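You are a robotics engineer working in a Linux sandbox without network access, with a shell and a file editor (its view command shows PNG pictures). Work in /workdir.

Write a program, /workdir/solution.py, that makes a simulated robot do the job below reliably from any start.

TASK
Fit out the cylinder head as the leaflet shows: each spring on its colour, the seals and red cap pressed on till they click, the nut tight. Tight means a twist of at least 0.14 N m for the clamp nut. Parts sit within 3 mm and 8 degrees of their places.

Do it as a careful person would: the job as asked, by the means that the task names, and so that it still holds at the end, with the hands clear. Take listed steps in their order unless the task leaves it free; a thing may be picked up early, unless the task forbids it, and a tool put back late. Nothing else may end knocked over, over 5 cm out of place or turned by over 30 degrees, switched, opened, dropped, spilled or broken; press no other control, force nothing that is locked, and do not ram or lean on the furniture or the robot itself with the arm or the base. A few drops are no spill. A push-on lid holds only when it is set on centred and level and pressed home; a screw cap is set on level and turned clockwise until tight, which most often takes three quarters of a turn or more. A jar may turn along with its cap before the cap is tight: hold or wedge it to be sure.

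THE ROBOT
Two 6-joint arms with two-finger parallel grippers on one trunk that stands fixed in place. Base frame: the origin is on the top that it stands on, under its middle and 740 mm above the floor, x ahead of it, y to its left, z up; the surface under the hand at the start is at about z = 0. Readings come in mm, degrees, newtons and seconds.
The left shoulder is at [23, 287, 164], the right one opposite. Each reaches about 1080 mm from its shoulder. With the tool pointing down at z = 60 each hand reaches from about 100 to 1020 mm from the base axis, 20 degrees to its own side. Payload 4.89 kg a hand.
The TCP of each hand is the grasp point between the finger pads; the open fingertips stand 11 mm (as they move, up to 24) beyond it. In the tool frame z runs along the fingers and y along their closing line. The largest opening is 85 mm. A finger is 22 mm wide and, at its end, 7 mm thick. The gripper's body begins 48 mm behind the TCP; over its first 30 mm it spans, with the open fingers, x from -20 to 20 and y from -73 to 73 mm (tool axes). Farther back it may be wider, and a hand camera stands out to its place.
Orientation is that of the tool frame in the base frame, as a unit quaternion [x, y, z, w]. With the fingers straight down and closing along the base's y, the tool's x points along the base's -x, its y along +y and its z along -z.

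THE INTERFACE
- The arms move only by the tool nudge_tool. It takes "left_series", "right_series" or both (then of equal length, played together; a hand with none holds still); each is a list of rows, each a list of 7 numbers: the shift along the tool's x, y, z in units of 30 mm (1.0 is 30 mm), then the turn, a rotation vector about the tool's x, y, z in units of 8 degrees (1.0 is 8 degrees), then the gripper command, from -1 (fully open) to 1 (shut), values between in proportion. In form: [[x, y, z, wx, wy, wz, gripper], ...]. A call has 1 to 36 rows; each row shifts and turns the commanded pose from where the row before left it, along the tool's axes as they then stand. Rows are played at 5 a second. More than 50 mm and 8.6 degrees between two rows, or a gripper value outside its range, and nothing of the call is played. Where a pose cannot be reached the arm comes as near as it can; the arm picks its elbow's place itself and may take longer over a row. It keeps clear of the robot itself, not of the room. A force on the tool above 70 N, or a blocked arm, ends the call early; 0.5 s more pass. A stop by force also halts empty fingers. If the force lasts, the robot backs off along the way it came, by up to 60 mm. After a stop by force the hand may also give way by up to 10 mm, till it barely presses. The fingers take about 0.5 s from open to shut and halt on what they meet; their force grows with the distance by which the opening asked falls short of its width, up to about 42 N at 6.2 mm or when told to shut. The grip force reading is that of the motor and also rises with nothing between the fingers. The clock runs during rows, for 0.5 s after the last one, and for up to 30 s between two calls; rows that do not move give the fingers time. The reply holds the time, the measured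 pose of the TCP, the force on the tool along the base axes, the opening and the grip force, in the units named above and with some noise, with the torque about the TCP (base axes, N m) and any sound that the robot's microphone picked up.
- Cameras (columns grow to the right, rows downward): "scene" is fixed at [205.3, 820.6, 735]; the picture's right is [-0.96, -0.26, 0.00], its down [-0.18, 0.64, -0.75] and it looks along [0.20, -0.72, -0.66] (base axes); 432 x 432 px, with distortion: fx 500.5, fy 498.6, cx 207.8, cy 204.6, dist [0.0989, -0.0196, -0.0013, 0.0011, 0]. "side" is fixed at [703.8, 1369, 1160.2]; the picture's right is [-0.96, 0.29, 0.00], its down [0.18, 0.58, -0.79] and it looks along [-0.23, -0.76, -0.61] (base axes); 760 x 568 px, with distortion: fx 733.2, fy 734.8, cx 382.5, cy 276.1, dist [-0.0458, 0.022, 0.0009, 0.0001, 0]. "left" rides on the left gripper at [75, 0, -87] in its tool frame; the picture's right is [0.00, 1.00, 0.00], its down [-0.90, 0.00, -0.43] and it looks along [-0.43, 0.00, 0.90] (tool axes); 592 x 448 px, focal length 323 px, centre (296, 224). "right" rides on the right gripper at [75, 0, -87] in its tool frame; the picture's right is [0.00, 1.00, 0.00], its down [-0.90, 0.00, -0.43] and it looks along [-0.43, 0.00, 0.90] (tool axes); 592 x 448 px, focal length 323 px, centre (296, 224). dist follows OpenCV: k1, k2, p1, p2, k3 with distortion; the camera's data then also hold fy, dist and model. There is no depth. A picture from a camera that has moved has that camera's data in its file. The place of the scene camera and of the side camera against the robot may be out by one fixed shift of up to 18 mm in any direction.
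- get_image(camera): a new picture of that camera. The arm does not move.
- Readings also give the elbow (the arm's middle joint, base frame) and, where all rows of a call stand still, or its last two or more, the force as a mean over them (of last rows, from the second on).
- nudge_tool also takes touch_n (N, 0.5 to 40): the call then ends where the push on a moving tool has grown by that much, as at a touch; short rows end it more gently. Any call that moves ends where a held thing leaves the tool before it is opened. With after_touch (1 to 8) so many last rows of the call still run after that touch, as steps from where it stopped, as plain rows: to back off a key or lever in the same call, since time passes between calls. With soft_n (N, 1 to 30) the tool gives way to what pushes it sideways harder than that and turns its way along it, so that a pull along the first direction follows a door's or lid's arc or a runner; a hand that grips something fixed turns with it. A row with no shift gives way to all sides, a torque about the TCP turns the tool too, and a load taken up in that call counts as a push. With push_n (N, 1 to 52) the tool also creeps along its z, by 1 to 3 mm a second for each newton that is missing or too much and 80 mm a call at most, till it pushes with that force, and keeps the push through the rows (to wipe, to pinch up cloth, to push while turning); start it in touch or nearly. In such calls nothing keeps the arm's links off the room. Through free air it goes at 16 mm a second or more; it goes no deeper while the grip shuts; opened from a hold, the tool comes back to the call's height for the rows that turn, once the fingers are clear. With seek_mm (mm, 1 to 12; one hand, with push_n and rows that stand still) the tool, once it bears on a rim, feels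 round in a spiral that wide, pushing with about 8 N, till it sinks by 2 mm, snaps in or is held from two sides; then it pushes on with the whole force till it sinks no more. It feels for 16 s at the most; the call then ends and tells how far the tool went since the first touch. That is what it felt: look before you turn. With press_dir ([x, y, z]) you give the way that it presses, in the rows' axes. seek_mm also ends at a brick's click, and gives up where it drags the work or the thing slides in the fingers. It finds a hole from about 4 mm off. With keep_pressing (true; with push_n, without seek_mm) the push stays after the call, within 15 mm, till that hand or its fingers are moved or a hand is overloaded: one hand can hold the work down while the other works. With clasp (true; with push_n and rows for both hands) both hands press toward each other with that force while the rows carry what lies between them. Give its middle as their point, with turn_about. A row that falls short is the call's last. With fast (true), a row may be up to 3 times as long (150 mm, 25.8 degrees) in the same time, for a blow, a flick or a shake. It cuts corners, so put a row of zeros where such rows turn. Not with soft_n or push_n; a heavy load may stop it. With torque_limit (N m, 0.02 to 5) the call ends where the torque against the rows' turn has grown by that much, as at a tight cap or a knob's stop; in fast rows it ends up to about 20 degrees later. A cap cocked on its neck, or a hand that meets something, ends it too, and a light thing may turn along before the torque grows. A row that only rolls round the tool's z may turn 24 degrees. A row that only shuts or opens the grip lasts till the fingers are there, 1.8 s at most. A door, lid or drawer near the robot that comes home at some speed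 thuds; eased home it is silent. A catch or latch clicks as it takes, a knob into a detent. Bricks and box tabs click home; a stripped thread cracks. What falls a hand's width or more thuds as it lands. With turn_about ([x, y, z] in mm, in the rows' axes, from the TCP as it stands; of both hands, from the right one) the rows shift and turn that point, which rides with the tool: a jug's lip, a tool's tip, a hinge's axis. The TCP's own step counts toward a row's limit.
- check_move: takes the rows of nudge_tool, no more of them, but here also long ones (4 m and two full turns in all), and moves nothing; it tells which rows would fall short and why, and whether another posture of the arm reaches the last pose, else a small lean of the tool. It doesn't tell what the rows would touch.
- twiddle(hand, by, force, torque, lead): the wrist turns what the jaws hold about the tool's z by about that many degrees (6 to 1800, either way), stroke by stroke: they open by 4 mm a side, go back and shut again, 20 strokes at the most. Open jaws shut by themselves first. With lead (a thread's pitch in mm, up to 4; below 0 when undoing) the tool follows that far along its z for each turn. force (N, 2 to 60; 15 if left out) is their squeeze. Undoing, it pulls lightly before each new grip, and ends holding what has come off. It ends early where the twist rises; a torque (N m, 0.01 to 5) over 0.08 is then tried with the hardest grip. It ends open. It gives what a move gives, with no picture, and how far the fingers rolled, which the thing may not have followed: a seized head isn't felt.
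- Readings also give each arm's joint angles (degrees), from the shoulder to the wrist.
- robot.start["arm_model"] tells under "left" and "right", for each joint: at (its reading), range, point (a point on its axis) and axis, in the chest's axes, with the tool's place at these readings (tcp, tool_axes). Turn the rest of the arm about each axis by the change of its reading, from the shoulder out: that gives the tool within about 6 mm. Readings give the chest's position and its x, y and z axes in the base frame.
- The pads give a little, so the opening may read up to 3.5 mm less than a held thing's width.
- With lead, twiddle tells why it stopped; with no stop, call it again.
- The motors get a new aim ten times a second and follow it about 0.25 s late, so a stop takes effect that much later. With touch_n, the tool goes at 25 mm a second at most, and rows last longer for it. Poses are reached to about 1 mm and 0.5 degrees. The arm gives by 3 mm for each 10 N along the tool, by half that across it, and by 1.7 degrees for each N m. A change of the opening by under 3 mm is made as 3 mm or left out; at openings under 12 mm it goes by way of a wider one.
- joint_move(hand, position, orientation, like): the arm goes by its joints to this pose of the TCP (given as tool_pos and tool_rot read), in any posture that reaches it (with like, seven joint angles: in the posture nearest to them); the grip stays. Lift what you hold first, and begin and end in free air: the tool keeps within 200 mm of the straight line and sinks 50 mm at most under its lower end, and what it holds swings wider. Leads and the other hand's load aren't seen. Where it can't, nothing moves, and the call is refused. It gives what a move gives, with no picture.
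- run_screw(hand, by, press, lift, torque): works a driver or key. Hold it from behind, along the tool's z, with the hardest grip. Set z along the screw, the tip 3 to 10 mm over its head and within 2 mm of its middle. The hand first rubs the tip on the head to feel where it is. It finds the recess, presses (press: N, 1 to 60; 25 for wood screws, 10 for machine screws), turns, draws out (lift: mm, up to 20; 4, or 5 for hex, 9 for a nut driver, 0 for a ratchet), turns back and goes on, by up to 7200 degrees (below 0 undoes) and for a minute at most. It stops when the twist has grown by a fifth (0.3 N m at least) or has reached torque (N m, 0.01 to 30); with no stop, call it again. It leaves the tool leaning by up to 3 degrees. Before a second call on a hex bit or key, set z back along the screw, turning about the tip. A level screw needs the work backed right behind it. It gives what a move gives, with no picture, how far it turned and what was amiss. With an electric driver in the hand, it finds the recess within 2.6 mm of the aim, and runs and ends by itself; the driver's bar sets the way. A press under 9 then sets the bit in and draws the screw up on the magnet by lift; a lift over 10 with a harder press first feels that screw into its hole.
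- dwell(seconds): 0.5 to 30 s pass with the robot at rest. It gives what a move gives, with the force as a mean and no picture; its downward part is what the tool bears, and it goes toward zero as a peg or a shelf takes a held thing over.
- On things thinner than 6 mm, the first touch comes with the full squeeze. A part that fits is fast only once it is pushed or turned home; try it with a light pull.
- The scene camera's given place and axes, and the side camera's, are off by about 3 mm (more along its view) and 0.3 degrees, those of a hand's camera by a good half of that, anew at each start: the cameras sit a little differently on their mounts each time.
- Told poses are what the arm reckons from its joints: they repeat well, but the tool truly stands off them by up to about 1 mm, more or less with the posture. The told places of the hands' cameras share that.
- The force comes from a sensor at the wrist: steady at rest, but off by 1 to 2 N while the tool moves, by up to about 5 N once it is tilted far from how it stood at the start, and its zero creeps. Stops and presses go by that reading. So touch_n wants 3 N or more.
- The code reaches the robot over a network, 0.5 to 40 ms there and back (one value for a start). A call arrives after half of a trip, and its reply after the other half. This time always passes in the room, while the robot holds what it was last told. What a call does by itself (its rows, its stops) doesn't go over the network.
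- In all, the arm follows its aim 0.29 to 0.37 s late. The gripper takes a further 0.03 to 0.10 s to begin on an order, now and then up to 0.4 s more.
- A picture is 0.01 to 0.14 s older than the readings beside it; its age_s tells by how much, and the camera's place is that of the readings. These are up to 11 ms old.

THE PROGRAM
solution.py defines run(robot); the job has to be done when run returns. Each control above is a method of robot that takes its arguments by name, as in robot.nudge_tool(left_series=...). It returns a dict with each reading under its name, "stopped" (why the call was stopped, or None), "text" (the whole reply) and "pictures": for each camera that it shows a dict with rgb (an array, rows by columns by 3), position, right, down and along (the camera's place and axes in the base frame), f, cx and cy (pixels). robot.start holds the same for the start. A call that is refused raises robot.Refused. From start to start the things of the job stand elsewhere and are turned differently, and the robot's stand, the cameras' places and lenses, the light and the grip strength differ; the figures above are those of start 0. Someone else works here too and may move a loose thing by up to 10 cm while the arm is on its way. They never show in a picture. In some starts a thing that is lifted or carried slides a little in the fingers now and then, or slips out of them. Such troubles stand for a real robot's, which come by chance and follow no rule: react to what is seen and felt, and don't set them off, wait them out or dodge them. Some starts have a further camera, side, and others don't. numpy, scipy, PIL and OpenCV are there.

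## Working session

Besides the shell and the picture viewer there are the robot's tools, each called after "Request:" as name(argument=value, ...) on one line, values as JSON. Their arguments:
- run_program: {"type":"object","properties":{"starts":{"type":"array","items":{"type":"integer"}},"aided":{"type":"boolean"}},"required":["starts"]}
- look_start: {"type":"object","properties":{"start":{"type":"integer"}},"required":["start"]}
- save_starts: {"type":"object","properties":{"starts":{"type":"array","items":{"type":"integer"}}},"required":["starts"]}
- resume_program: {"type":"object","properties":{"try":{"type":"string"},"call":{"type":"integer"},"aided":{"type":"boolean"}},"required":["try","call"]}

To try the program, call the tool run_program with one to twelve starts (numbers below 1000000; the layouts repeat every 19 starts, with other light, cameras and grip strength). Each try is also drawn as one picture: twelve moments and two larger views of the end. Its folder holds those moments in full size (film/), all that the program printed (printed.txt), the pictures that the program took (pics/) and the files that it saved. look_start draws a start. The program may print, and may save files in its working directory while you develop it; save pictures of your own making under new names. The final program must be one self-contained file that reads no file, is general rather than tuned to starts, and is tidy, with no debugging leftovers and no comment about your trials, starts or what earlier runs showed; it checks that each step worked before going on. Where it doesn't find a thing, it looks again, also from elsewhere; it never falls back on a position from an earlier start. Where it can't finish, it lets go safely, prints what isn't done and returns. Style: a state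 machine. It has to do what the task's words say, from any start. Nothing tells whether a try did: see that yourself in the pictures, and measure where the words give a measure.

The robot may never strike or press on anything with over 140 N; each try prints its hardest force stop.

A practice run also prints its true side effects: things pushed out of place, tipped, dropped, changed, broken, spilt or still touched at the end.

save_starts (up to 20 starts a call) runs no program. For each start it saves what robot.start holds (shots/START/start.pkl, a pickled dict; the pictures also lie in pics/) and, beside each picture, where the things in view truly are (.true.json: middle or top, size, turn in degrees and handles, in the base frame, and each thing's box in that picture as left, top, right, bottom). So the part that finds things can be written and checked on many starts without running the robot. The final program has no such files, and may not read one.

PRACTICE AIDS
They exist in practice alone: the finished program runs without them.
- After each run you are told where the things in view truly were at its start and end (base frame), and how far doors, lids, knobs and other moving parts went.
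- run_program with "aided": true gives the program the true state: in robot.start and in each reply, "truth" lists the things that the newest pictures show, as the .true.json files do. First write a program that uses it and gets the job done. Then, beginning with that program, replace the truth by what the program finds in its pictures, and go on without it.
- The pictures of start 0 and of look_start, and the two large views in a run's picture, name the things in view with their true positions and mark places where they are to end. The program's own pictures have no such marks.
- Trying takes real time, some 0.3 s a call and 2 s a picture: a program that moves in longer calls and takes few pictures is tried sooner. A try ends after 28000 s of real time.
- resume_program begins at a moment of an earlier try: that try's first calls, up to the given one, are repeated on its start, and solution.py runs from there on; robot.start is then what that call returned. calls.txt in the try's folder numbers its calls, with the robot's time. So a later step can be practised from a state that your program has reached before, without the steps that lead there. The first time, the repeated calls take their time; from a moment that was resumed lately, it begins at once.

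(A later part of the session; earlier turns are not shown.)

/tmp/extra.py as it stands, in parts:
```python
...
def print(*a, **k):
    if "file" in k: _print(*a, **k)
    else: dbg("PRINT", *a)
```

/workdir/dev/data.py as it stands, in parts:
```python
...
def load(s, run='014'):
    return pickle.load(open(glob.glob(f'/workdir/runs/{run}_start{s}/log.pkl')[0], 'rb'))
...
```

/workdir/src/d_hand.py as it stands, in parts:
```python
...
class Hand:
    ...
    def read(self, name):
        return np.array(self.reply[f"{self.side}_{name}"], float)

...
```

Request:
run_program(starts=[48,49,50,51,52,53,54,55,56,1007])

```text
start 48: the program ran to its end; ended at 1557 s after 1106 calls; force stops 0; side effects: none; picture: runs/044_start48/film.png
truly, at the start (base frame, mm): inlet spring middle [333.0, 68.0, 22.0], turned -15.0 degrees; valve retainer middle [394.0, 274.0, 6.0], turned -37.0 degrees; inlet spring middle [469.0, 35.0, 22.0], turned -170.0 degrees; valve retainer middle [342.0, 378.0, 6.0], turned 112.0 degrees; exhaust spring middle [324.0, 187.0, 22.0], turned 177.0 degrees; valve retainer middle [398.0, 31.0, 6.0], turned 66.0 degrees; exhaust spring middle [126.0, -48.0, 22.0], turned -41.0 degrees; valve retainer middle [211.0, 245.0, 6.0], turned 169.0 degrees; pencil injector middle [450.0, -290.0, 76.0], turned -90.0 degrees; injector clamp middle [286.0, -289.0, 5.0], turned 116.0 degrees; stem seal middle [402.0, -232.0, 8.0], turned -129.0 degrees; stem seal middle [391.0, -503.0, 8.0], turned 68.0 degrees; stem seal middle [168.0, -257.0, 8.0], turned 36.0 degrees; stem seal middle [445.0, -451.0, 8.0], turned 151.0 degrees; clamp nut middle [256.0, -160.0, 7.0], turned 43.0 degrees; injector cap middle [520.0, -332.0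, 9.0], turned -13.0 degrees
truly, at the end (base frame, mm): inlet spring middle [338.0, -65.0, 82.0], turned 25.0 degrees; valve retainer middle [338.0, -135.0, 104.0], turned -42.0 degrees; inlet spring middle [402.0, -65.0, 82.0], turned -98.0 degrees; valve retainer middle [338.0, -65.0, 104.0], turned 102.0 degrees; exhaust spring middle [402.0, -135.0, 82.0], turned -164.0 degrees; valve retainer middle [402.0, -65.0, 104.0], turned 160.0 degrees; exhaust spring middle [338.0, -135.0, 82.0], turned -50.0 degrees; valve retainer middle [402.0, -135.0, 104.0], turned -166.0 degrees; pencil injector middle [370.0, -100.0, 82.0], turned -92.0 degrees; injector clamp middle [340.0, -100.0, 115.0], turned -90.0 degrees; stem seal middle [402.0, -65.0, 77.0], turned 156.0 degrees; stem seal middle [402.0, -135.0, 77.0], turned 108.0 degrees; stem seal middle [338.0, -135.0, 77.0], turned 16.0 degrees; stem seal middle [338.0, -65.0, 77.0], turned 178.0 degrees; clamp nut middle [308.0, -100.0, 127.0], turned 13.0 degrees; injector cap middle [352.0, -103.0, 129.0], turned -173.0 degrees
Setback: stopped in row 2 (right hand): the held thing left the tool
Setback: no cap is in its place
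Not done: cap

start 49: the program ran to its end; ended at 1377 s after 925 calls; force stops 0; side effects: none; picture: runs/044_start49/film.png
truly, at the start (base frame, mm): inlet spring middle [352.0, 171.0, 22.0], turned 146.0 degrees; valve retainer middle [419.0, 427.0, 6.0], turned 163.0 degrees; inlet spring middle [204.0, 238.0, 22.0], turned 171.0 degrees; valve retainer middle [341.0, 339.0, 6.0], turned 38.0 degrees; exhaust spring middle [238.0, 472.0, 22.0], turned -34.0 degrees; valve retainer middle [316.0, 246.0, 6.0], turned -54.0 degrees; exhaust spring middle [363.0, 486.0, 22.0], turned 77.0 degrees; valve retainer middle [424.0, 262.0, 6.0], turned -168.0 degrees; pencil injector middle [450.0, -190.0, 76.0], turned -90.0 degrees; injector clamp middle [322.0, -119.0, 5.0], turned 91.0 degrees; stem seal middle [237.0, -332.0, 8.0], turned 144.0 degrees; stem seal middle [350.0, -214.0, 8.0], turned -74.0 degrees; stem seal middle [196.0, -102.0, 8.0], turned -75.0 degrees; stem seal middle [444.0, -130.0, 8.0], turned 172.0 degrees; clamp nut middle [545.0, -234.0, 7.0], turned 19.0 degrees; injector cap middle [229.0, -415.0, 9.0], turned -70.0 degrees
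truly, at the end (base frame, mm): inlet spring middle [402.0, 34.0, 82.0], turned 162.0 degrees; valve retainer middle [402.0, -36.0, 104.0], turned 135.0 degrees; inlet spring middle [338.0, 34.0, 82.0], turned -140.0 degrees; valve retainer middle [338.0, 34.0, 104.0], turned 18.0 degrees; exhaust spring middle [338.0, -35.0, 82.0], turned -76.0 degrees; valve retainer middle [402.0, 34.0, 104.0], turned -43.0 degrees; exhaust spring middle [402.0, -36.0, 82.0], turned 37.0 degrees; valve retainer middle [338.0, -36.0, 104.0], turned -167.0 degrees; pencil injector middle [370.0, -1.0, 82.0], turned -105.0 degrees; injector clamp middle [339.0, -1.0, 115.0], turned -90.0 degrees; stem seal middle [338.0, -35.0, 77.0], turned 141.0 degrees; stem seal middle [338.0, 35.0, 77.0], turned -83.0 degrees; stem seal middle [402.0, -36.0, 77.0], turned -110.0 degrees; stem seal middle [402.0, 34.0, 77.0], turned -129.0 degrees; clamp nut middle [308.0, 0.0, 127.0], turned 10.0 degrees; injector cap middle [370.0, -1.0, 151.0], turned -52.0 degrees

start 50: the program ran to its end; ended at 1179 s after 945 calls; force stops 0; side effects: none; picture: runs/044_start50/film.png
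truly, at the start (base frame, mm): inlet spring middle [507.0, 145.0, 22.0], turned 30.0 degrees; valve retainer middle [280.0, 209.0, 6.0], turned -39.0 degrees; inlet spring middle [208.0, 202.0, 22.0], turned 7.0 degrees; valve retainer middle [159.0, 65.0, 6.0], turned 71.0 degrees; exhaust spring middle [404.0, 81.0, 22.0], turned 44.0 degrees; valve retainer middle [505.0, 8.0, 6.0], turned 115.0 degrees; exhaust spring middle [387.0, 421.0, 22.0], turned 132.0 degrees; valve retainer middle [243.0, 45.0, 6.0], turned 143.0 degrees; pencil injector middle [450.0, -290.0, 76.0], turned -90.0 degrees; injector clamp middle [522.0, -292.0, 5.0], turned 38.0 degrees; stem seal middle [324.0, -219.0, 8.0], turned -170.0 degrees; stem seal middle [322.0, -455.0, 8.0], turned -159.0 degrees; stem seal middle [254.0, -338.0, 8.0], turned -92.0 degrees; stem seal middle [314.0, -371.0, 8.0], turned -121.0 degrees; clamp nut middle [215.0, -178.0, 7.0], turned -143.0 degrees; injector cap middle [221.0, -237.0, 9.0], turned 75.0 degrees
truly, at the end (base frame, mm): inlet spring middle [338.0, -65.0, 82.0], turned 50.0 degrees; valve retainer middle [337.0, -135.0, 104.0], turned -23.0 degrees; inlet spring middle [402.0, -65.0, 82.0], turned 36.0 degrees; valve retainer middle [337.0, -65.0, 104.0], turned 118.0 degrees; exhaust spring middle [402.0, -136.0, 82.0], turned 77.0 degrees; valve retainer middle [402.0, -65.0, 104.0], turned 116.0 degrees; exhaust spring middle [338.0, -135.0, 82.0], turned 105.0 degrees; valve retainer middle [402.0, -136.0, 104.0], turned -180.0 degrees; pencil injector middle [370.0, -100.0, 82.0], turned -88.0 degrees; injector clamp middle [340.0, -100.0, 115.0], turned -91.0 degrees; stem seal middle [402.0, -65.0, 77.0], turned 104.0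 degrees; stem seal middle [402.0, -135.0, 77.0], turned -128.0 degrees; stem seal middle [338.0, -135.0, 77.0], turned -168.0 degrees; stem seal middle [338.0, -65.0, 77.0], turned -95.0 degrees; clamp nut middle [308.0, -100.0, 127.0], turned -168.0 degrees; injector cap middle [370.0, -100.0, 151.0], turned 30.0 degrees
Setback: the fingers did not close on the seal

start 51: the program ran to its end; ended at 1274 s after 893 calls; force stops 0; side effects: none; picture: runs/044_start51/film.png
truly, at the start (base frame, mm): inlet spring middle [242.0, 179.0, 22.0], turned 105.0 degrees; valve retainer middle [66.0, 115.0, 6.0], turned 159.0 degrees; inlet spring middle [117.0, -26.0, 22.0], turned -86.0 degrees; valve retainer middle [334.0, 335.0, 6.0], turned 177.0 degrees; exhaust spring middle [421.0, 143.0, 22.0], turned -46.0 degrees; valve retainer middle [355.0, 189.0, 6.0], turned -72.0 degrees; exhaust spring middle [283.0, 262.0, 22.0], turned -8.0 degrees; valve retainer middle [462.0, 414.0, 6.0], turned -159.0 degrees; pencil injector middle [350.0, -190.0, 76.0], turned -90.0 degrees; injector clamp middle [315.0, -310.0, 5.0], turned 174.0 degrees; stem seal middle [270.0, -407.0, 8.0], turned 86.0 degrees; stem seal middle [69.0, -120.0, 8.0], turned -179.0 degrees; stem seal middle [121.0, -108.0, 8.0], turned 17.0 degrees; stem seal middle [178.0, -310.0, 8.0], turned 108.0 degrees; clamp nut middle [192.0, -232.0, 7.0], turned -143.0 degrees; injector cap middle [415.0, -89.0, 9.0], turned -13.0 degrees
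truly, at the end (base frame, mm): inlet spring middle [238.0, 35.0, 82.0], turned 133.0 degrees; valve retainer middle [302.0, -35.0, 104.0], turned -135.0 degrees; inlet spring middle [301.0, 35.0, 82.0], turned -96.0 degrees; valve retainer middle [301.0, 35.0, 104.0], turned 165.0 degrees; exhaust spring middle [238.0, -35.0, 82.0], turned -29.0 degrees; valve retainer middle [238.0, 35.0, 104.0], turned -103.0 degrees; exhaust spring middle [302.0, -35.0, 82.0], turned -4.0 degrees; valve retainer middle [237.0, -35.0, 104.0], turned -170.0 degrees; pencil injector middle [270.0, 0.0, 82.0], turned -106.0 degrees; injector clamp middle [240.0, 0.0, 115.0], turned -90.0 degrees; stem seal middle [238.0, -35.0, 77.0], turned 120.0 degrees; stem seal middle [238.0, 35.0, 77.0], turned 116.0 degrees; stem seal middle [302.0, 35.0, 77.0], turned -35.0 degrees; stem seal middle [302.0, -35.0, 77.0], turned 120.0 degrees; clamp nut middle [208.0, 0.0, 127.0], turned -165.0 degrees; injector cap middle [270.0, 0.0, 151.0], turned -29.0 degrees
Setback: stopped in row 7 (left hand): the held thing left the tool

start 52: the program ran to its end; ended at 1269 s after 850 calls; force stops 0; side effects: none; picture: runs/044_start52/film.png
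truly, at the start (base frame, mm): inlet spring middle [454.0, -233.0, 22.0], turned 88.0 degrees; valve retainer middle [403.0, 284.0, 6.0], turned -82.0 degrees; inlet spring middle [175.0, 59.0, 22.0], turned 105.0 degrees; valve retainer middle [226.0, 214.0, 6.0], turned 19.0 degrees; exhaust spring middle [499.0, 166.0, 22.0], turned 110.0 degrees; valve retainer middle [326.0, 169.0, 6.0], turned 111.0 degrees; exhaust spring middle [316.0, 404.0, 22.0], turned -137.0 degrees; valve retainer middle [92.0, 79.0, 6.0], turned -3.0 degrees; pencil injector middle [400.0, -290.0, 76.0], turned -90.0 degrees; injector clamp middle [501.0, -342.0, 5.0], turned -132.0 degrees; stem seal middle [264.0, -235.0, 8.0], turned -148.0 degrees; stem seal middle [371.0, -465.0, 8.0], turned -96.0 degrees; stem seal middle [251.0, -336.0, 8.0], turned -23.0 degrees; stem seal middle [379.0, -361.0, 8.0], turned 2.0 degrees; clamp nut middle [323.0, -275.0, 7.0], turned 105.0 degrees; injector cap middle [303.0, -472.0, 9.0], turned 93.0 degrees
truly, at the end (base frame, mm): inlet spring middle [352.0, -65.0, 82.0], turned 88.0 degrees; valve retainer middle [288.0, -65.0, 104.0], turned -80.0 degrees; inlet spring middle [288.0, -65.0, 82.0], turned 107.0 degrees; valve retainer middle [288.0, -135.0, 104.0], turned 43.0 degrees; exhaust spring middle [288.0, -135.0, 82.0], turned 134.0 degrees; valve retainer middle [352.0, -135.0, 104.0], turned 136.0 degrees; exhaust spring middle [351.0, -135.0, 82.0], turned -164.0 degrees; valve retainer middle [352.0, -65.0, 104.0], turned 81.0 degrees; pencil injector middle [320.0, -100.0, 82.0], turned -89.0 degrees; injector clamp middle [290.0, -100.0, 115.0], turned -91.0 degrees; stem seal middle [288.0, -135.0, 77.0], turned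 134.0 degrees; stem seal middle [352.0, -65.0, 77.0], turned -64.0 degrees; stem seal middle [352.0, -135.0, 77.0], turned -1.0 degrees; stem seal middle [288.0, -65.0, 77.0], turned 51.0 degrees; clamp nut middle [258.0, -100.0, 127.0], turned 134.0 degrees; injector cap middle [320.0, -100.0, 151.0], turned 145.0 degrees
Setback: stopped in row 6 (left hand): the held thing left the tool
Setback: stopped in row 7 (left hand): the held thing left the tool

start 53: the program ran to its end; ended at 1292 s after 961 calls; force stops 0; side effects: none; picture: runs/044_start53/film.png
truly, at the start (base frame, mm): inlet spring middle [424.0, 143.0, 22.0], turned -152.0 degrees; valve retainer middle [193.0, 22.0, 6.0], turned -174.0 degrees; inlet spring middle [120.0, 237.0, 22.0], turned 96.0 degrees; valve retainer middle [460.0, 246.0, 6.0], turned 45.0 degrees; exhaust spring middle [193.0, -71.0, 22.0], turned -179.0 degrees; valve retainer middle [195.0, 344.0, 6.0], turned 45.0 degrees; exhaust spring middle [364.0, 184.0, 22.0], turned 109.0 degrees; valve retainer middle [204.0, 151.0, 6.0], turned -70.0 degrees; pencil injector middle [450.0, -190.0, 76.0], turned -90.0 degrees; injector clamp middle [560.0, -58.0, 5.0], turned -49.0 degrees; stem seal middle [449.0, -392.0, 8.0], turned 53.0 degrees; stem seal middle [399.0, -406.0, 8.0], turned 153.0 degrees; stem seal middle [428.0, -255.0, 8.0], turned 175.0 degrees; stem seal middle [261.0, -112.0, 8.0], turned 91.0 degrees; clamp nut middle [377.0, -270.0, 7.0], turned -24.0 degrees; injector cap middle [186.0, -226.0, 9.0], turned -93.0 degrees
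truly, at the end (base frame, mm): inlet spring middle [402.0, 34.0, 82.0], turned -86.0 degrees; valve retainer middle [338.0, -35.0, 104.0], turned -130.0 degrees; inlet spring middle [338.0, 35.0, 82.0], turned 97.0 degrees; valve retainer middle [402.0, -36.0, 104.0], turned 55.0 degrees; exhaust spring middle [402.0, -35.0, 82.0], turned 135.0 degrees; valve retainer middle [402.0, 34.0, 104.0], turned 51.0 degrees; exhaust spring middle [339.0, -35.0, 82.0], turned -121.0 degrees; valve retainer middle [338.0, 35.0, 104.0], turned -31.0 degrees; pencil injector middle [370.0, 0.0, 82.0], turned -106.0 degrees; injector clamp middle [340.0, 0.0, 115.0], turned -91.0 degrees; stem seal middle [338.0, 35.0, 77.0], turned 70.0 degrees; stem seal middle [402.0, -35.0, 77.0], turned 176.0 degrees; stem seal middle [402.0, 35.0, 77.0], turned -132.0 degrees; stem seal middle [338.0, -35.0, 77.0], turned 35.0 degrees; clamp nut middle [308.0, 0.0, 127.0], turned -47.0 degrees; injector cap middle [370.0, 0.0, 151.0], turned -109.0 degrees
Setback: the fingers did not close on the seal
Setback: stopped in row 6 (left hand): the held thing left the tool

start 54: the program ran to its end; ended at 1208 s after 823 calls; force stops 0; side effects: none; picture: runs/044_start54/film.png
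truly, at the start (base frame, mm): inlet spring middle [375.0, 339.0, 22.0], turned -53.0 degrees; valve retainer middle [251.0, 193.0, 6.0], turned 49.0 degrees; inlet spring middle [267.0, 259.0, 22.0], turned 142.0 degrees; valve retainer middle [169.0, 121.0, 6.0], turned -166.0 degrees; exhaust spring middle [152.0, 226.0, 22.0], turned -60.0 degrees; valve retainer middle [227.0, 79.0, 6.0], turned -41.0 degrees; exhaust spring middle [445.0, 228.0, 22.0], turned 114.0 degrees; valve retainer middle [542.0, 164.0, 6.0], turned 83.0 degrees; pencil injector middle [450.0, -190.0, 76.0], turned -90.0 degrees; injector clamp middle [196.0, -406.0, 5.0], turned 106.0 degrees; stem seal middle [502.0, -107.0, 8.0], turned -28.0 degrees; stem seal middle [215.0, -61.0, 8.0], turned 110.0 degrees; stem seal middle [560.0, -150.0, 8.0], turned 87.0 degrees; stem seal middle [215.0, -251.0, 8.0], turned -170.0 degrees; clamp nut middle [418.0, -144.0, 7.0], turned 91.0 degrees; injector cap middle [439.0, -294.0, 9.0], turned 71.0 degrees
truly, at the end (base frame, mm): inlet spring middle [338.0, 34.0, 82.0], turned -61.0 degrees; valve retainer middle [402.0, -36.0, 104.0], turned 75.0 degrees; inlet spring middle [402.0, 34.0, 82.0], turned 144.0 degrees; valve retainer middle [338.0, 34.0, 104.0], turned -116.0 degrees; exhaust spring middle [338.0, -36.0, 82.0], turned -54.0 degrees; valve retainer middle [402.0, 34.0, 104.0], turned -6.0 degrees; exhaust spring middle [402.0, -36.0, 82.0], turned 121.0 degrees; valve retainer middle [338.0, -36.0, 104.0], turned 95.0 degrees; pencil injector middle [370.0, -2.0, 82.0], turned -107.0 degrees; injector clamp middle [340.0, -2.0, 115.0], turned -90.0 degrees; stem seal middle [338.0, 34.0, 77.0], turned -37.0 degrees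; stem seal middle [402.0, 34.0, 77.0], turned 73.0 degrees; stem seal middle [402.0, -36.0, 77.0], turned 105.0 degrees; stem seal middle [338.0, -36.0, 77.0], turned 177.0 degrees; clamp nut middle [308.0, -1.0, 127.0], turned -47.0 degrees; injector cap middle [370.0, -2.0, 151.0], turned 69.0 degrees

start 55: the program ran to its end; ended at 1281 s after 1060 calls; force stops 0; side effects: none; picture: runs/044_start55/film.png
truly, at the start (base frame, mm): inlet spring middle [356.0, 138.0, 22.0], turned -65.0 degrees; valve retainer middle [191.0, 298.0, 6.0], turned -67.0 degrees; inlet spring middle [257.0, 295.0, 22.0], turned -151.0 degrees; valve retainer middle [227.0, 435.0, 6.0], turned -24.0 degrees; exhaust spring middle [72.0, 292.0, 22.0], turned -148.0 degrees; valve retainer middle [295.0, 363.0, 6.0], turned 161.0 degrees; exhaust spring middle [328.0, 257.0, 22.0], turned -122.0 degrees; valve retainer middle [230.0, 151.0, 6.0], turned -26.0 degrees; pencil injector middle [350.0, -190.0, 76.0], turned -90.0 degrees; injector clamp middle [532.0, -190.0, 5.0], turned -142.0 degrees; stem seal middle [133.0, -107.0, 8.0], turned 158.0 degrees; stem seal middle [315.0, -336.0, 8.0], turned -173.0 degrees; stem seal middle [270.0, -209.0, 8.0], turned 163.0 degrees; stem seal middle [438.0, -93.0, 8.0], turned 136.0 degrees; clamp nut middle [88.0, -39.0, 7.0], turned 135.0 degrees; injector cap middle [426.0, -360.0, 9.0], turned 142.0 degrees
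truly, at the end (base frame, mm): inlet spring middle [302.0, 34.0, 82.0], turned 15.0 degrees; valve retainer middle [238.0, 35.0, 104.0], turned -42.0 degrees; inlet spring middle [238.0, 35.0, 82.0], turned 180.0 degrees; valve retainer middle [238.0, -36.0, 104.0], turned -57.0 degrees; exhaust spring middle [238.0, -36.0, 82.0], turned -133.0 degrees; valve retainer middle [302.0, -36.0, 104.0], turned 124.0 degrees; exhaust spring middle [302.0, -36.0, 82.0], turned -106.0 degrees; valve retainer middle [302.0, 34.0, 104.0], turned 52.0 degrees; pencil injector middle [270.0, 0.0, 82.0], turned -102.0 degrees; injector clamp middle [240.0, -1.0, 115.0], turned -91.0 degrees; stem seal middle [238.0, 35.0, 77.0], turned 109.0 degrees; stem seal middle [238.0, -35.0, 77.0], turned -166.0 degrees; stem seal middle [302.0, -35.0, 77.0], turned 146.0 degrees; stem seal middle [302.0, 35.0, 77.0], turned 111.0 degrees; clamp nut middle [208.0, 0.0, 127.0], turned -46.0 degrees; injector cap middle [270.0, 0.0, 151.0], turned 145.0 degrees
Setback: the fingers did not close on the clamp

start 56: the program ran to its end; ended at 1356 s after 1033 calls; force stops 0; side effects: none; picture: runs/044_start56/film.png
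truly, at the start (base frame, mm): inlet spring middle [172.0, 142.0, 22.0], turned -38.0 degrees; valve retainer middle [252.0, -131.0, 6.0], turned -48.0 degrees; inlet spring middle [297.0, 168.0, 22.0], turned -137.0 degrees; valve retainer middle [309.0, 341.0, 6.0], turned -69.0 degrees; exhaust spring middle [-59.0, 140.0, 22.0], turned 157.0 degrees; valve retainer middle [295.0, 223.0, 6.0], turned 0.0 degrees; exhaust spring middle [229.0, 270.0, 22.0], turned 6.0 degrees; valve retainer middle [58.0, 142.0, 6.0], turned -148.0 degrees; pencil injector middle [250.0, -190.0, 76.0], turned -90.0 degrees; injector clamp middle [340.0, -255.0, 5.0], turned 103.0 degrees; stem seal middle [42.0, -157.0, 8.0], turned 57.0 degrees; stem seal middle [295.0, -455.0, 8.0], turned 151.0 degrees; stem seal middle [303.0, -115.0, 8.0], turned -26.0 degrees; stem seal middle [313.0, -187.0, 8.0], turned -32.0 degrees; clamp nut middle [308.0, -37.0, 7.0], turned -179.0 degrees; injector cap middle [129.0, -219.0, 9.0], turned -178.0 degrees
truly, at the end (base frame, mm): inlet spring middle [202.0, 34.0, 82.0], turned 32.0 degrees; valve retainer middle [202.0, 35.0, 104.0], turned -38.0 degrees; inlet spring middle [138.0, 35.0, 82.0], turned -89.0 degrees; valve retainer middle [202.0, -36.0, 104.0], turned -78.0 degrees; exhaust spring middle [138.0, -35.0, 82.0], turned 76.0 degrees; valve retainer middle [138.0, 35.0, 104.0], turned 14.0 degrees; exhaust spring middle [202.0, -36.0, 82.0], turned -24.0 degrees; valve retainer middle [138.0, -35.0, 104.0], turned -92.0 degrees; pencil injector middle [170.0, 0.0, 82.0], turned -112.0 degrees; injector clamp middle [140.0, 0.0, 115.0], turned -90.0 degrees; stem seal middle [138.0, -35.0, 77.0], turned -10.0 degrees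; stem seal middle [202.0, -35.0, 77.0], turned -169.0 degrees; stem seal middle [202.0, 35.0, 77.0], turned -34.0 degrees; stem seal middle [138.0, 35.0, 77.0], turned 21.0 degrees; clamp nut middle [108.0, 0.0, 127.0], turned 134.0 degrees; injector cap middle [170.0, 0.0, 151.0], turned 177.0 degrees
Setback: stopped in row 7 (left hand): the held thing left the tool
Setback: the left arm finds no way to its goal

start 1007: the program ran to its end; ended at 1233 s after 850 calls; force stops 0; side effects: none; picture: runs/044_start1007/film.png
truly, at the start (base frame, mm): inlet spring middle [229.0, -37.0, 22.0], turned -68.0 degrees; valve retainer middle [476.0, 170.0, 6.0], turned -164.0 degrees; inlet spring middle [445.0, 452.0, 22.0], turned -93.0 degrees; valve retainer middle [199.0, 127.0, 6.0], turned 91.0 degrees; exhaust spring middle [244.0, 260.0, 22.0], turned 145.0 degrees; valve retainer middle [223.0, 75.0, 6.0], turned 156.0 degrees; exhaust spring middle [277.0, 405.0, 22.0], turned -110.0 degrees; valve retainer middle [366.0, 279.0, 6.0], turned 25.0 degrees; pencil injector middle [450.0, -190.0, 76.0], turned -90.0 degrees; injector clamp middle [305.0, -195.0, 5.0], turned -149.0 degrees; stem seal middle [488.0, -276.0, 8.0], turned -37.0 degrees; stem seal middle [157.0, -75.0, 8.0], turned 38.0 degrees; stem seal middle [226.0, -400.0, 8.0], turned 121.0 degrees; stem seal middle [404.0, -392.0, 8.0], turned -156.0 degrees; clamp nut middle [543.0, -127.0, 7.0], turned 173.0 degrees; injector cap middle [467.0, -120.0, 9.0], turned 103.0 degrees
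truly, at the end (base frame, mm): inlet spring middle [402.0, 35.0, 82.0], turned -99.0 degrees; valve retainer middle [401.0, 35.0, 104.0], turned 180.0 degrees; inlet spring middle [338.0, 35.0, 82.0], turned -125.0 degrees; valve retainer middle [402.0, -35.0, 104.0], turned 127.0 degrees; exhaust spring middle [338.0, -35.0, 82.0], turned 152.0 degrees; valve retainer middle [338.0, -35.0, 104.0], turned -167.0 degrees; exhaust spring middle [402.0, -35.0, 82.0], turned -135.0 degrees; valve retainer middle [338.0, 35.0, 104.0], turned 23.0 degrees; pencil injector middle [370.0, 0.0, 82.0], turned -106.0 degrees; injector clamp middle [340.0, 0.0, 115.0], turned -91.0 degrees; stem seal middle [338.0, -35.0, 77.0], turned -23.0 degrees; stem seal middle [402.0, 35.0, 77.0], turned -16.0 degrees; stem seal middle [338.0, 35.0, 77.0], turned 174.0 degrees; stem seal middle [402.0, -35.0, 77.0], turned -140.0 degrees; clamp nut middle [308.0, 0.0, 127.0], turned 135.0 degrees; injector cap middle [370.0, -1.0, 152.0], turned -13.0 degrees
```

```bash
cd /workdir && cat runs/044_start48/printed.txt; ls runs/044_start48/pics/*.png | sed 's/.*\///; s/.png//' | sort -n | tail -75 | tr '\n' ' '; echo; grep -n "twiddle" runs/044_start48/calls.txt | tail -2; python - <<'E'
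L=open('/workdir/runs/044_start48/calls.txt').read().splitlines()
k=max(i for i,l in enumerate(L) if 'twiddle' in l)
print(' | '.join(l.replace(' s ',' ').replace('nudge_tool','n').replace('check_move','c').replace('get_image','IMG') for l in L[k+40:k+125]))
E
```

```text
Setback: stopped in row 2 (right hand): the held thing left the tool
Setback: no cap is in its place
Not done: cap
918_left 923_right 926_right 929_right 932_right 935_right 938_right 943_right 946_right 949_right 952_right 955_right 958_right 961_right 964_right 967_right 970_right 973_right 976_right 979_right 982_right 985_right 988_right 993_left 996_left 999_left 1002_left 1005_left 1009_left 1012_left 1016_left 1019_left 1025_right 1029_right 1032_right 1035_right 1038_right 1041_right 1045_right 1048_right 1051_right 1054_right 1057_right 1060_right 1063_right 1066_right 1069_right 1072_right 1075_right 1078_right 1081_right 1085_right 1089_right 1092_right 1097_left 1100_left 1104_left 1107_left 1111_left 1115_left 1118_left 1121_left 1124_left 1130_right 1133_right 1136_right 1139_right 1142_right 1145_right 1149_right 1152_right 1156_right 1159_right 1162_right 1165_right 
717:717 1113.1 s twiddle
719:719 1126.0 s twiddle
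759 1167.1 n | 760 1168.9 n | 761 1170.0 n | 762 1170.2 c | 763 1170.2 c | 764 1172.9 n | 765 1173.0 IMG | 766 1173.6 c | 767 1173.6 c | 768 1175.4 n | 769 1177.1 n | 770 1178.2 n | 771 1180.9 n | 772 1182.0 n | 773 1183.1 n | 774 1184.2 n | 775 1185.3 n | 776 1186.4 n | 777 1187.9 n | 778 1190.0 n | 779 1190.1 c | 780 1193.4 n | 781 1193.4 IMG | 782 1194.7 n | 783 1195.8 n | 784 1197.5 n | 785 1214.8 n | 786 1215.9 n | 787 1217.4 n | 788 1218.3 n | 789 1219.8 n | 790 1221.1 n | 791 1222.2 n | 792 1223.5 n | 793 1225.0 n | 794 1226.9 n | 795 1228.2 n | 796 1229.3 n | 797 1231.0 n | 798 1232.3 n | 799 1232.3 c | 800 1233.8 n | 801 1233.9 IMG | 802 1233.9 c | 803 1235.2 n | 804 1235.3 IMG | 805 1235.3 c | 806 1237.2 n | 807 1237.3 IMG | 808 1237.3 c | 809 1239.8 n | 810 1241.0 n | 811 1241.0 IMG | 812 1241.1 c | 813 1244.4 n | 814 1244.4 IMG | 815 1244.5 c | 816 1247.4 n | 817 1247.4 IMG | 818 1247.5 c | 819 1249.4 n | 820 1249.4 IMG | 821 1249.5 c | 822 1252.0 n | 823 1253.1 n | 824 1253.1 IMG | 825 1253.2 c | 826 1255.3 n | 827 1255.3 IMG | 828 1255.5 c | 829 1257.3 n | 830 1257.4 IMG | 831 1258.6 n | 832 1260.5 n | 833 1260.5 c | 834 1263.8 n | 835 1263.8 IMG | 836 1263.9 c | 837 1265.8 n | 838 1265.8 IMG | 839 1265.9 c | 840 1268.4 n | 841 1268.4 IMG | 842 1268.5 c | 843 1271.8 n
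```

View /workdir/runs/044_start48/film.png

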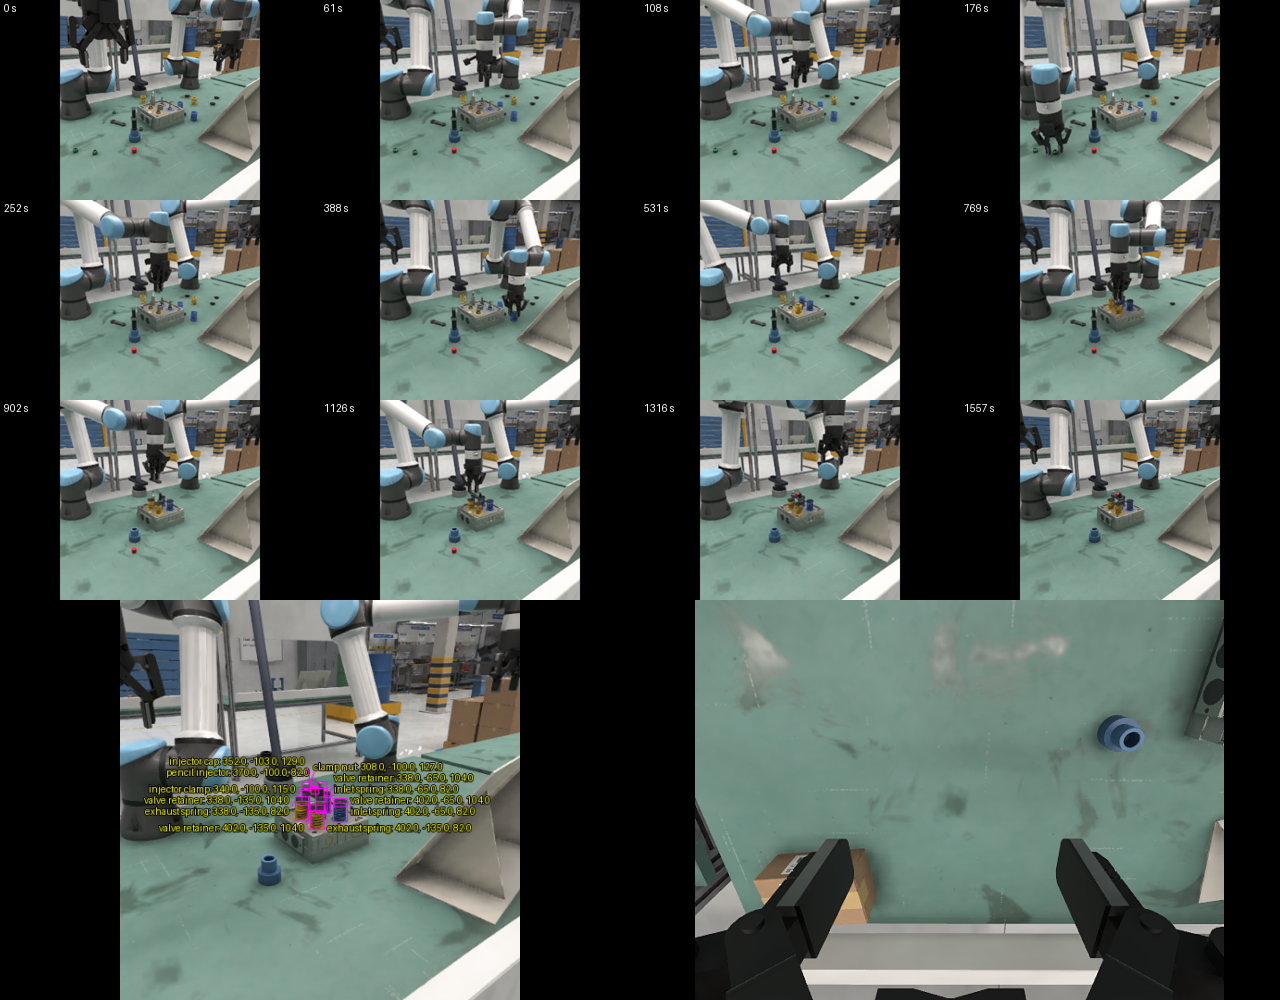

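```bash
cd /workdir && python - <<'E'
import glob,json,cv2,numpy as np
d='runs/044_start48'
files=sorted((f for f in glob.glob(d+'/pics/*.png') if '/000_' not in f),key=lambda f:int(f.split('/')[-1].split('_')[0]))
calls=[int(l.split()[0]) for l in open(d+'/calls.txt') if 'get_image' in l]
print(len(files),len(calls))
m=dict(zip(calls,files)); ims=[]
def crop(n,xyz,half):
    f=m[n]; j=json.load(open(f[:-3]+'json')); im=cv2.imread(f)
    p=np.array(xyz)-j['position']; z=p@j['along']; u=j['cx']+j['f']*(p@j['right'])/z; v=j['cy']+j['f']*(p@j['down'])/z; r=j['f']*half/z
    M=np.array([[150/r,0,150-u*150/r],[0,150/r,150-v*150/r]]); o=cv2.warpAffine(im,M,(300,300),flags=cv2.INTER_CUBIC); cv2.putText(o,str(n),(3,14),0,.5,(255,255,255),1); print(n,f,j['position']); return o
ims=[crop(765,(520,-332,9),30),crop(781,(360,-100,165),45),crop(801,(360,-100,135),45)]
late=[c for c in calls if c>850][:14]; print(late)
ims+=[crop(late[5],(360,-100,135),45)]
cv2.imwrite('dev/v.png',np.hstack(ims))
E
```

```text
147 147
765 runs/044_start48/pics/821_right.png [448.8, -318.4, 265.6]
781 runs/044_start48/pics/838_right.png [341.0, -102.3, 306.5]
801 runs/044_start48/pics/858_right.png [296.0, -101.6, 428.5]
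[854, 857, 860, 865, 868, 871, 874, 877, 880, 884, 887, 890, 893, 896]
871 runs/044_start48/pics/929_right.png [172.2, -208.1, 377.3]
```

View /workdir/dev/v.png

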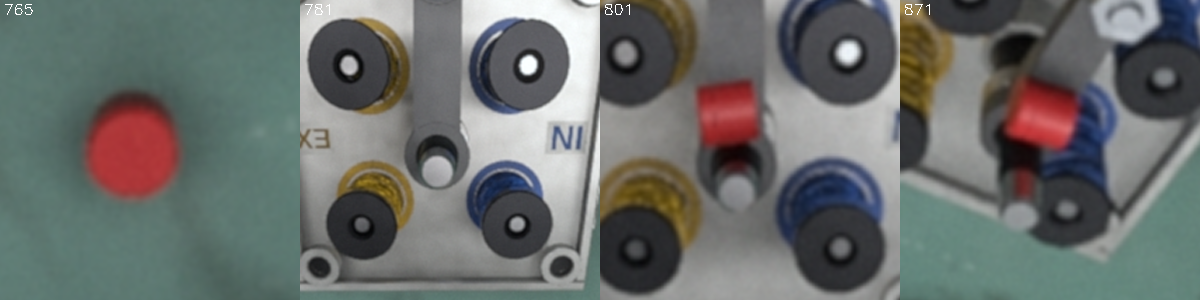

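```bash
cd /workdir && cat > solution.py <<'E'
import numpy as np
def tell(tag, r):
    print(tag, r["right_tool_pos"], r["right_tool_rot"], r["right_wrist_force"], r["right_opening"], r["right_grip_force"], r.get("stopped"))
    for t in r.get("truth") or []:
        if "cap" in str(t) or "pencil" in str(t): print("   ", str(t)[:230])
def run(robot):
    tell("start", robot.start)
    tell("pic", robot.get_image(camera="right"))
    r = robot.nudge_tool(right_series=[[0.0]*6+[1.0]]*4, push_n=10, seek_mm=4)
    tell("seek", r); print(r["text"][:700])
    tell("pic", robot.get_image(camera="right"))
E
```

```text
(no output)
```

Request:
resume_program(try="044_start48", call=784, aided=true)

```text
start 48: the program crashed; ended at 1198 s after 1 calls; force stops 0; side effects: vh injector is still touched; vh cap is still touched; picture: runs/045_start48/film.png
truly, at the start (base frame, mm): inlet spring middle [333.0, 68.0, 22.0], turned -15.0 degrees; valve retainer middle [394.0, 274.0, 6.0], turned -37.0 degrees; inlet spring middle [469.0, 35.0, 22.0], turned -170.0 degrees; valve retainer middle [342.0, 378.0, 6.0], turned 112.0 degrees; exhaust spring middle [324.0, 187.0, 22.0], turned 177.0 degrees; valve retainer middle [398.0, 31.0, 6.0], turned 66.0 degrees; exhaust spring middle [126.0, -48.0, 22.0], turned -41.0 degrees; valve retainer middle [211.0, 245.0, 6.0], turned 169.0 degrees; pencil injector middle [450.0, -290.0, 76.0], turned -90.0 degrees; injector clamp middle [286.0, -289.0, 5.0], turned 116.0 degrees; stem seal middle [402.0, -232.0, 8.0], turned -129.0 degrees; stem seal middle [391.0, -503.0, 8.0], turned 68.0 degrees; stem seal middle [168.0, -257.0, 8.0], turned 36.0 degrees; stem seal middle [445.0, -451.0, 8.0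], turned 151.0 degrees; clamp nut middle [256.0, -160.0, 7.0], turned 43.0 degrees; injector cap middle [520.0, -332.0, 9.0], turned -13.0 degrees
truly, at the end (base frame, mm): inlet spring middle [338.0, -65.0, 82.0], turned 25.0 degrees; valve retainer middle [338.0, -135.0, 104.0], turned -42.0 degrees; inlet spring middle [402.0, -65.0, 82.0], turned -98.0 degrees; valve retainer middle [338.0, -65.0, 104.0], turned 102.0 degrees; exhaust spring middle [402.0, -135.0, 82.0], turned -164.0 degrees; valve retainer middle [402.0, -65.0, 104.0], turned 160.0 degrees; exhaust spring middle [338.0, -135.0, 82.0], turned -50.0 degrees; valve retainer middle [402.0, -135.0, 104.0], turned -166.0 degrees; pencil injector middle [370.0, -101.0, 82.0], turned -92.0 degrees; injector clamp middle [340.0, -101.0, 115.0], turned -91.0 degrees; stem seal middle [402.0, -65.0, 77.0], turned 156.0 degrees; stem seal middle [402.0, -135.0, 77.0], turned 108.0 degrees; stem seal middle [338.0, -135.0, 77.0], turned 16.0 degrees; stem seal middle [338.0, -65.0, 77.0], turned 178.0 degrees; clamp nut middle [308.0, -100.0, 127.0], turned 13.0 degrees; injector cap middle [370.0, -101.0, 202.0], turned 0.0 degrees
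start [370.6, -100.7, 177.5] [0.001, 1.0, 0.002, -0.001] [-0.5, 0.1, 1.4] 15.1 32.8 stopped in row 6 (right hand): the force on the tool changed by as much as was asked; the commanded pose now lies on the row's line, as far along as the tool got
    {'name': 'pencil injector', 'centre': [370.0, -101.0, 82.0], 'size': [26.0, 26.0, 144.0], 'yaw': -92.0, 'tilt': 0, 'foot_top_z': [10.0, 154.0]}
    {'name': 'injector cap', 'centre': [370.0, -101.0, 202.0], 'size': [18.0, 18.0, 17.0], 'yaw': 0.0, 'tilt': 8, 'foot_top_z': [192.0, 212.0]}
Traceback (most recent call last):
  File "solution.py", line 8, in run
    tell("pic", robot.get_image(camera="right"))
    ~~~~^^^^^^^^^^^^^^^^^^^^^^^^^^^^^^^^^^^^^^^^
  File "solution.py", line 3, in tell
    print(tag, r["right_tool_pos"], r["right_tool_rot"], r["right_wrist_force"], r["right_opening"], r["right_grip_force"], r.get("stopped"))
               ~^^^^^^^^^^^^^^^^^^
KeyError: 'right_tool_pos'
```

```bash
cd /workdir && cat > solution.py <<'E'
def tell(tag, r):
    if "right_tool_pos" in r: print(tag, r["right_tool_pos"], r["right_wrist_force"], r["right_opening"], r["right_grip_force"], r.get("stopped"))
    for t in r.get("truth") or []:
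        if "cap" in t["name"]: print("   ", t["centre"], t.get("tilt"), t.get("foot_top_z"))
def run(robot):
    tell("start", robot.start)
    tell("pic", robot.get_image(camera="right"))
    for i in range(6):
        tell("down", robot.nudge_tool(right_series=[[0, 0, 3/30, 0, 0, 0, 1.0]], touch_n=6))
        tell("pic", robot.get_image(camera="right"))
E
```

```text
(no output)
```

Request:
resume_program(try="044_start48", call=783, aided=true)

```text
start 48: the program ran to its end; ended at 1201 s after 13 calls; force stops 0; side effects: vh injector is still touched; vh cap is still touched; picture: runs/046_start48/film.png
truly, at the start (base frame, mm): inlet spring middle [333.0, 68.0, 22.0], turned -15.0 degrees; valve retainer middle [394.0, 274.0, 6.0], turned -37.0 degrees; inlet spring middle [469.0, 35.0, 22.0], turned -170.0 degrees; valve retainer middle [342.0, 378.0, 6.0], turned 112.0 degrees; exhaust spring middle [324.0, 187.0, 22.0], turned 177.0 degrees; valve retainer middle [398.0, 31.0, 6.0], turned 66.0 degrees; exhaust spring middle [126.0, -48.0, 22.0], turned -41.0 degrees; valve retainer middle [211.0, 245.0, 6.0], turned 169.0 degrees; pencil injector middle [450.0, -290.0, 76.0], turned -90.0 degrees; injector clamp middle [286.0, -289.0, 5.0], turned 116.0 degrees; stem seal middle [402.0, -232.0, 8.0], turned -129.0 degrees; stem seal middle [391.0, -503.0, 8.0], turned 68.0 degrees; stem seal middle [168.0, -257.0, 8.0], turned 36.0 degrees; stem seal middle [445.0, -451.0, 8.0], turned 151.0 degrees; clamp nut middle [256.0, -160.0, 7.0], turned 43.0 degrees; injector cap middle [520.0, -332.0, 9.0], turned -13.0 degrees
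truly, at the end (base frame, mm): inlet spring middle [338.0, -65.0, 82.0], turned 25.0 degrees; valve retainer middle [338.0, -135.0, 104.0], turned -42.0 degrees; inlet spring middle [402.0, -65.0, 82.0], turned -98.0 degrees; valve retainer middle [338.0, -65.0, 104.0], turned 102.0 degrees; exhaust spring middle [402.0, -135.0, 82.0], turned -164.0 degrees; valve retainer middle [402.0, -65.0, 104.0], turned 160.0 degrees; exhaust spring middle [338.0, -135.0, 82.0], turned -50.0 degrees; valve retainer middle [402.0, -135.0, 104.0], turned -166.0 degrees; pencil injector middle [370.0, -101.0, 82.0], turned -92.0 degrees; injector clamp middle [340.0, -101.0, 115.0], turned -91.0 degrees; stem seal middle [402.0, -65.0, 77.0], turned 156.0 degrees; stem seal middle [402.0, -135.0, 77.0], turned 108.0 degrees; stem seal middle [338.0, -135.0, 77.0], turned 16.0 degrees; stem seal middle [338.0, -65.0, 77.0], turned 178.0 degrees; clamp nut middle [308.0, -100.0, 127.0], turned 13.0 degrees; injector cap middle [371.0, -101.0, 202.0], turned 0.0 degrees
start [370.6, -100.6, 194.0] [-0.2, -0.2, 0.3] 15.1 32.8 None
    [371.0, -101.0, 219.0] 8 [209.0, 228.0]
    [371.0, -101.0, 219.0] 8 [209.0, 228.0]
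down [370.5, -100.5, 190.6] [-0.3, 0.6, 0.3] 15.1 33.2 None
    [371.0, -101.0, 215.0] 8 [206.0, 225.0]
    [371.0, -101.0, 215.0] 8 [206.0, 225.0]
down [370.5, -100.4, 187.5] [-0.1, -0.2, 0.2] 15.1 32.9 None
    [370.0, -101.0, 212.0] 8 [202.0, 222.0]
    [370.0, -101.0, 212.0] 8 [202.0, 222.0]
down [370.9, -100.4, 184.6] [-0.2, 0.0, 0.4] 15.1 32.3 None
    [371.0, -101.0, 209.0] 8 [199.0, 219.0]
    [371.0, -101.0, 209.0] 8 [199.0, 219.0]
down [370.6, -100.4, 181.7] [-0.1, 0.0, 0.5] 15.1 33.1 None
    [371.0, -101.0, 206.0] 8 [197.0, 216.0]
    [371.0, -101.0, 206.0] 8 [197.0, 216.0]
down [370.6, -100.4, 178.4] [0.0, 0.2, 0.5] 15.1 32.1 None
    [371.0, -101.0, 203.0] 8 [193.0, 213.0]
    [371.0, -101.0, 203.0] 8 [193.0, 213.0]
down [370.9, -100.5, 177.5] [-0.4, -0.2, 5.2] 15.1 33.5 None
    [371.0, -101.0, 202.0] 8 [192.0, 212.0]
    [371.0, -101.0, 202.0] 8 [192.0, 212.0]
```

```bash
cd /workdir && cat > solution.py <<'E'
def tell(tag, r):
    if "right_tool_pos" in r: print(tag, r["right_tool_pos"], r["right_tool_rot"], r["right_wrist_force"], r["right_opening"], r["right_grip_force"], r.get("stopped"), r.get("heard"))
    for t in r.get("truth") or []:
        if "cap" in t["name"]: print("   ", t["centre"], t.get("tilt"), t.get("foot_top_z"))
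def run(robot):
    tell("start", robot.start)
    tell("grip", robot.nudge_tool(right_series=[[0, 0, 0, 0, 0, 0, 1.0]] * 3))
    robot.get_image(camera="right")
    tell("lift", robot.nudge_tool(right_series=[[0, 0, -65/6/30, 0, 0, 0, 1.0]] * 6 + [[0, 0, 0, 0, 0, 0, 1.0]]))
    robot.get_image(camera="right")
    tell("lift", robot.nudge_tool(right_series=[[0, 0, -25/30, 0, 0, 0, 1.0]] * 4 + [[0, 0, 0, 0, 0, 0, 1.0]] * 6))
    robot.get_image(camera="right")
E
grep -h -A0 "gripped" runs/04[123]_*/dbg.txt | wc -l; python - <<'E'
import glob,re,collections
import numpy as np
W=collections.defaultdict(list)
for d in sorted(glob.glob('/workdir/runs/03[23]_*')+glob.glob('/workdir/runs/04[123]_*')):
    plan=None
    for l in open(d+'/dbg.txt'):
        if ' plan ' in l and 'Grasp' in l: plan=(l.split(' plan ')[1].split('[')[0].strip(), 'swing=None' in l)
        if ' gripped ' in l and plan[1]: W[plan[0]].append(float(l.split(']')[1].split()[0]))
for k,v in W.items(): v=np.sort(v); print(k,len(v),v[:6],np.median(v),v[-4:])
E
```

```text
849
seal 154 [ 0.   0.   0.   0.   0.  16.3] 16.8 [17.3 17.3 17.3 17.3]
blue spring 80 [ 0.   0.  30.3 30.3 30.3 30.4] 31.2 [31.4 31.4 31.4 31.4]
yellow spring 82 [30.3 30.4 30.4 30.4 30.4 30.4] 30.8 [31.3 31.3 31.4 31.4]
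retainer 148 [25.1 30.7 30.7 30.7 30.7 30.7] 31.5 [32. 32. 32. 32.]
injector 48 [13.6 13.6 13.6 13.7 13.9 13.9] 14.0 [14.1 14.1 14.1 14.1]
clamp 47 [17.5 17.5 17.5 17.5 17.5 17.5] 17.6 [17.7 17.7 17.8 17.8]
nut 49 [16.6 16.6 16.6 16.6 16.7 16.7] 16.8 [17.2 17.2 17.2 17.2]
cap 46 [17.5 17.5 17.5 17.5 17.6 17.6] 17.7 [18.1 18.2 18.2 18.2]
```

Request:
resume_program(try="044_start48", call=776, aided=true)

```text
start 48: the program ran to its end; ended at 1193 s after 6 calls; force stops 0; side effects: vh cap is still touched; picture: runs/047_start48/film.png
truly, at the start (base frame, mm): inlet spring middle [333.0, 68.0, 22.0], turned -15.0 degrees; valve retainer middle [394.0, 274.0, 6.0], turned -37.0 degrees; inlet spring middle [469.0, 35.0, 22.0], turned -170.0 degrees; valve retainer middle [342.0, 378.0, 6.0], turned 112.0 degrees; exhaust spring middle [324.0, 187.0, 22.0], turned 177.0 degrees; valve retainer middle [398.0, 31.0, 6.0], turned 66.0 degrees; exhaust spring middle [126.0, -48.0, 22.0], turned -41.0 degrees; valve retainer middle [211.0, 245.0, 6.0], turned 169.0 degrees; pencil injector middle [450.0, -290.0, 76.0], turned -90.0 degrees; injector clamp middle [286.0, -289.0, 5.0], turned 116.0 degrees; stem seal middle [402.0, -232.0, 8.0], turned -129.0 degrees; stem seal middle [391.0, -503.0, 8.0], turned 68.0 degrees; stem seal middle [168.0, -257.0, 8.0], turned 36.0 degrees; stem seal middle [445.0, -451.0, 8.0], turned 151.0 degrees; clamp nut middle [256.0, -160.0, 7.0], turned 43.0 degrees; injector cap middle [520.0, -332.0, 9.0], turned -13.0 degrees
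truly, at the end (base frame, mm): inlet spring middle [338.0, -65.0, 82.0], turned 25.0 degrees; valve retainer middle [338.0, -135.0, 104.0], turned -42.0 degrees; inlet spring middle [402.0, -65.0, 82.0], turned -98.0 degrees; valve retainer middle [338.0, -65.0, 104.0], turned 102.0 degrees; exhaust spring middle [402.0, -135.0, 82.0], turned -164.0 degrees; valve retainer middle [402.0, -65.0, 104.0], turned 160.0 degrees; exhaust spring middle [338.0, -135.0, 82.0], turned -50.0 degrees; valve retainer middle [402.0, -135.0, 104.0], turned -166.0 degrees; pencil injector middle [370.0, -101.0, 82.0], turned -92.0 degrees; injector clamp middle [340.0, -101.0, 115.0], turned -91.0 degrees; stem seal middle [402.0, -65.0, 77.0], turned 156.0 degrees; stem seal middle [402.0, -135.0, 77.0], turned 108.0 degrees; stem seal middle [338.0, -135.0, 77.0], turned 16.0 degrees; stem seal middle [338.0, -65.0, 77.0], turned 178.0 degrees; clamp nut middle [308.0, -100.0, 127.0], turned 13.0 degrees; injector cap middle [520.0, -332.0, 173.0], turned -13.0 degrees
start [520.7, -332.3, 28.3] [0.107, 0.994, 0.002, 0.001] [-0.4, 0.5, 0.1] 32.0 0.0 None None
    [520.0, -332.0, 9.0] 0 [0.0, 17.0]
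grip [520.7, -332.3, 28.3] [0.107, 0.994, 0.002, 0.001] [-0.3, 0.4, 0.2] 17.6 39.6 None None
    [520.0, -332.0, 9.0] 0 [0.0, 17.0]
lift [520.2, -332.0, 93.0] [0.107, 0.994, 0.002, 0.001] [-0.4, 0.3, 0.0] 17.6 39.9 None None
    [519.0, -332.0, 73.0] 0 [65.0, 82.0]
lift [520.2, -332.1, 193.2] [0.107, 0.994, 0.002, 0.001] [0.0, 0.3, 0.2] 17.6 40.0 None None
    [520.0, -332.0, 173.0] 0 [165.0, 182.0]
```

```bash
cd /workdir && cat > solution.py <<'E'
def run(robot):
    r = robot.start
    print(r["right_tool_pos"], r["right_wrist_force"], r["right_opening"], r["right_grip_force"], r.get("stopped"), r.get("heard"))
    for t in r.get("truth") or []:
        if "cap" in t["name"]: print("   ", t["centre"], t.get("tilt"), t.get("foot_top_z"))
E
python - <<'E'
import cv2,glob,numpy as np
a=cv2.imread('/workdir/runs/044_start48/pics/838_right.png')
f=sorted(glob.glob('/workdir/runs/047_start48/pics/*_right.png'))[-1]; print(f)
cv2.imwrite('/workdir/dev/v.png',np.hstack([a[150:,130:460],cv2.imread(f)[150:,130:460]]))
E
```

```text
/workdir/runs/047_start48/pics/840_right.png
```

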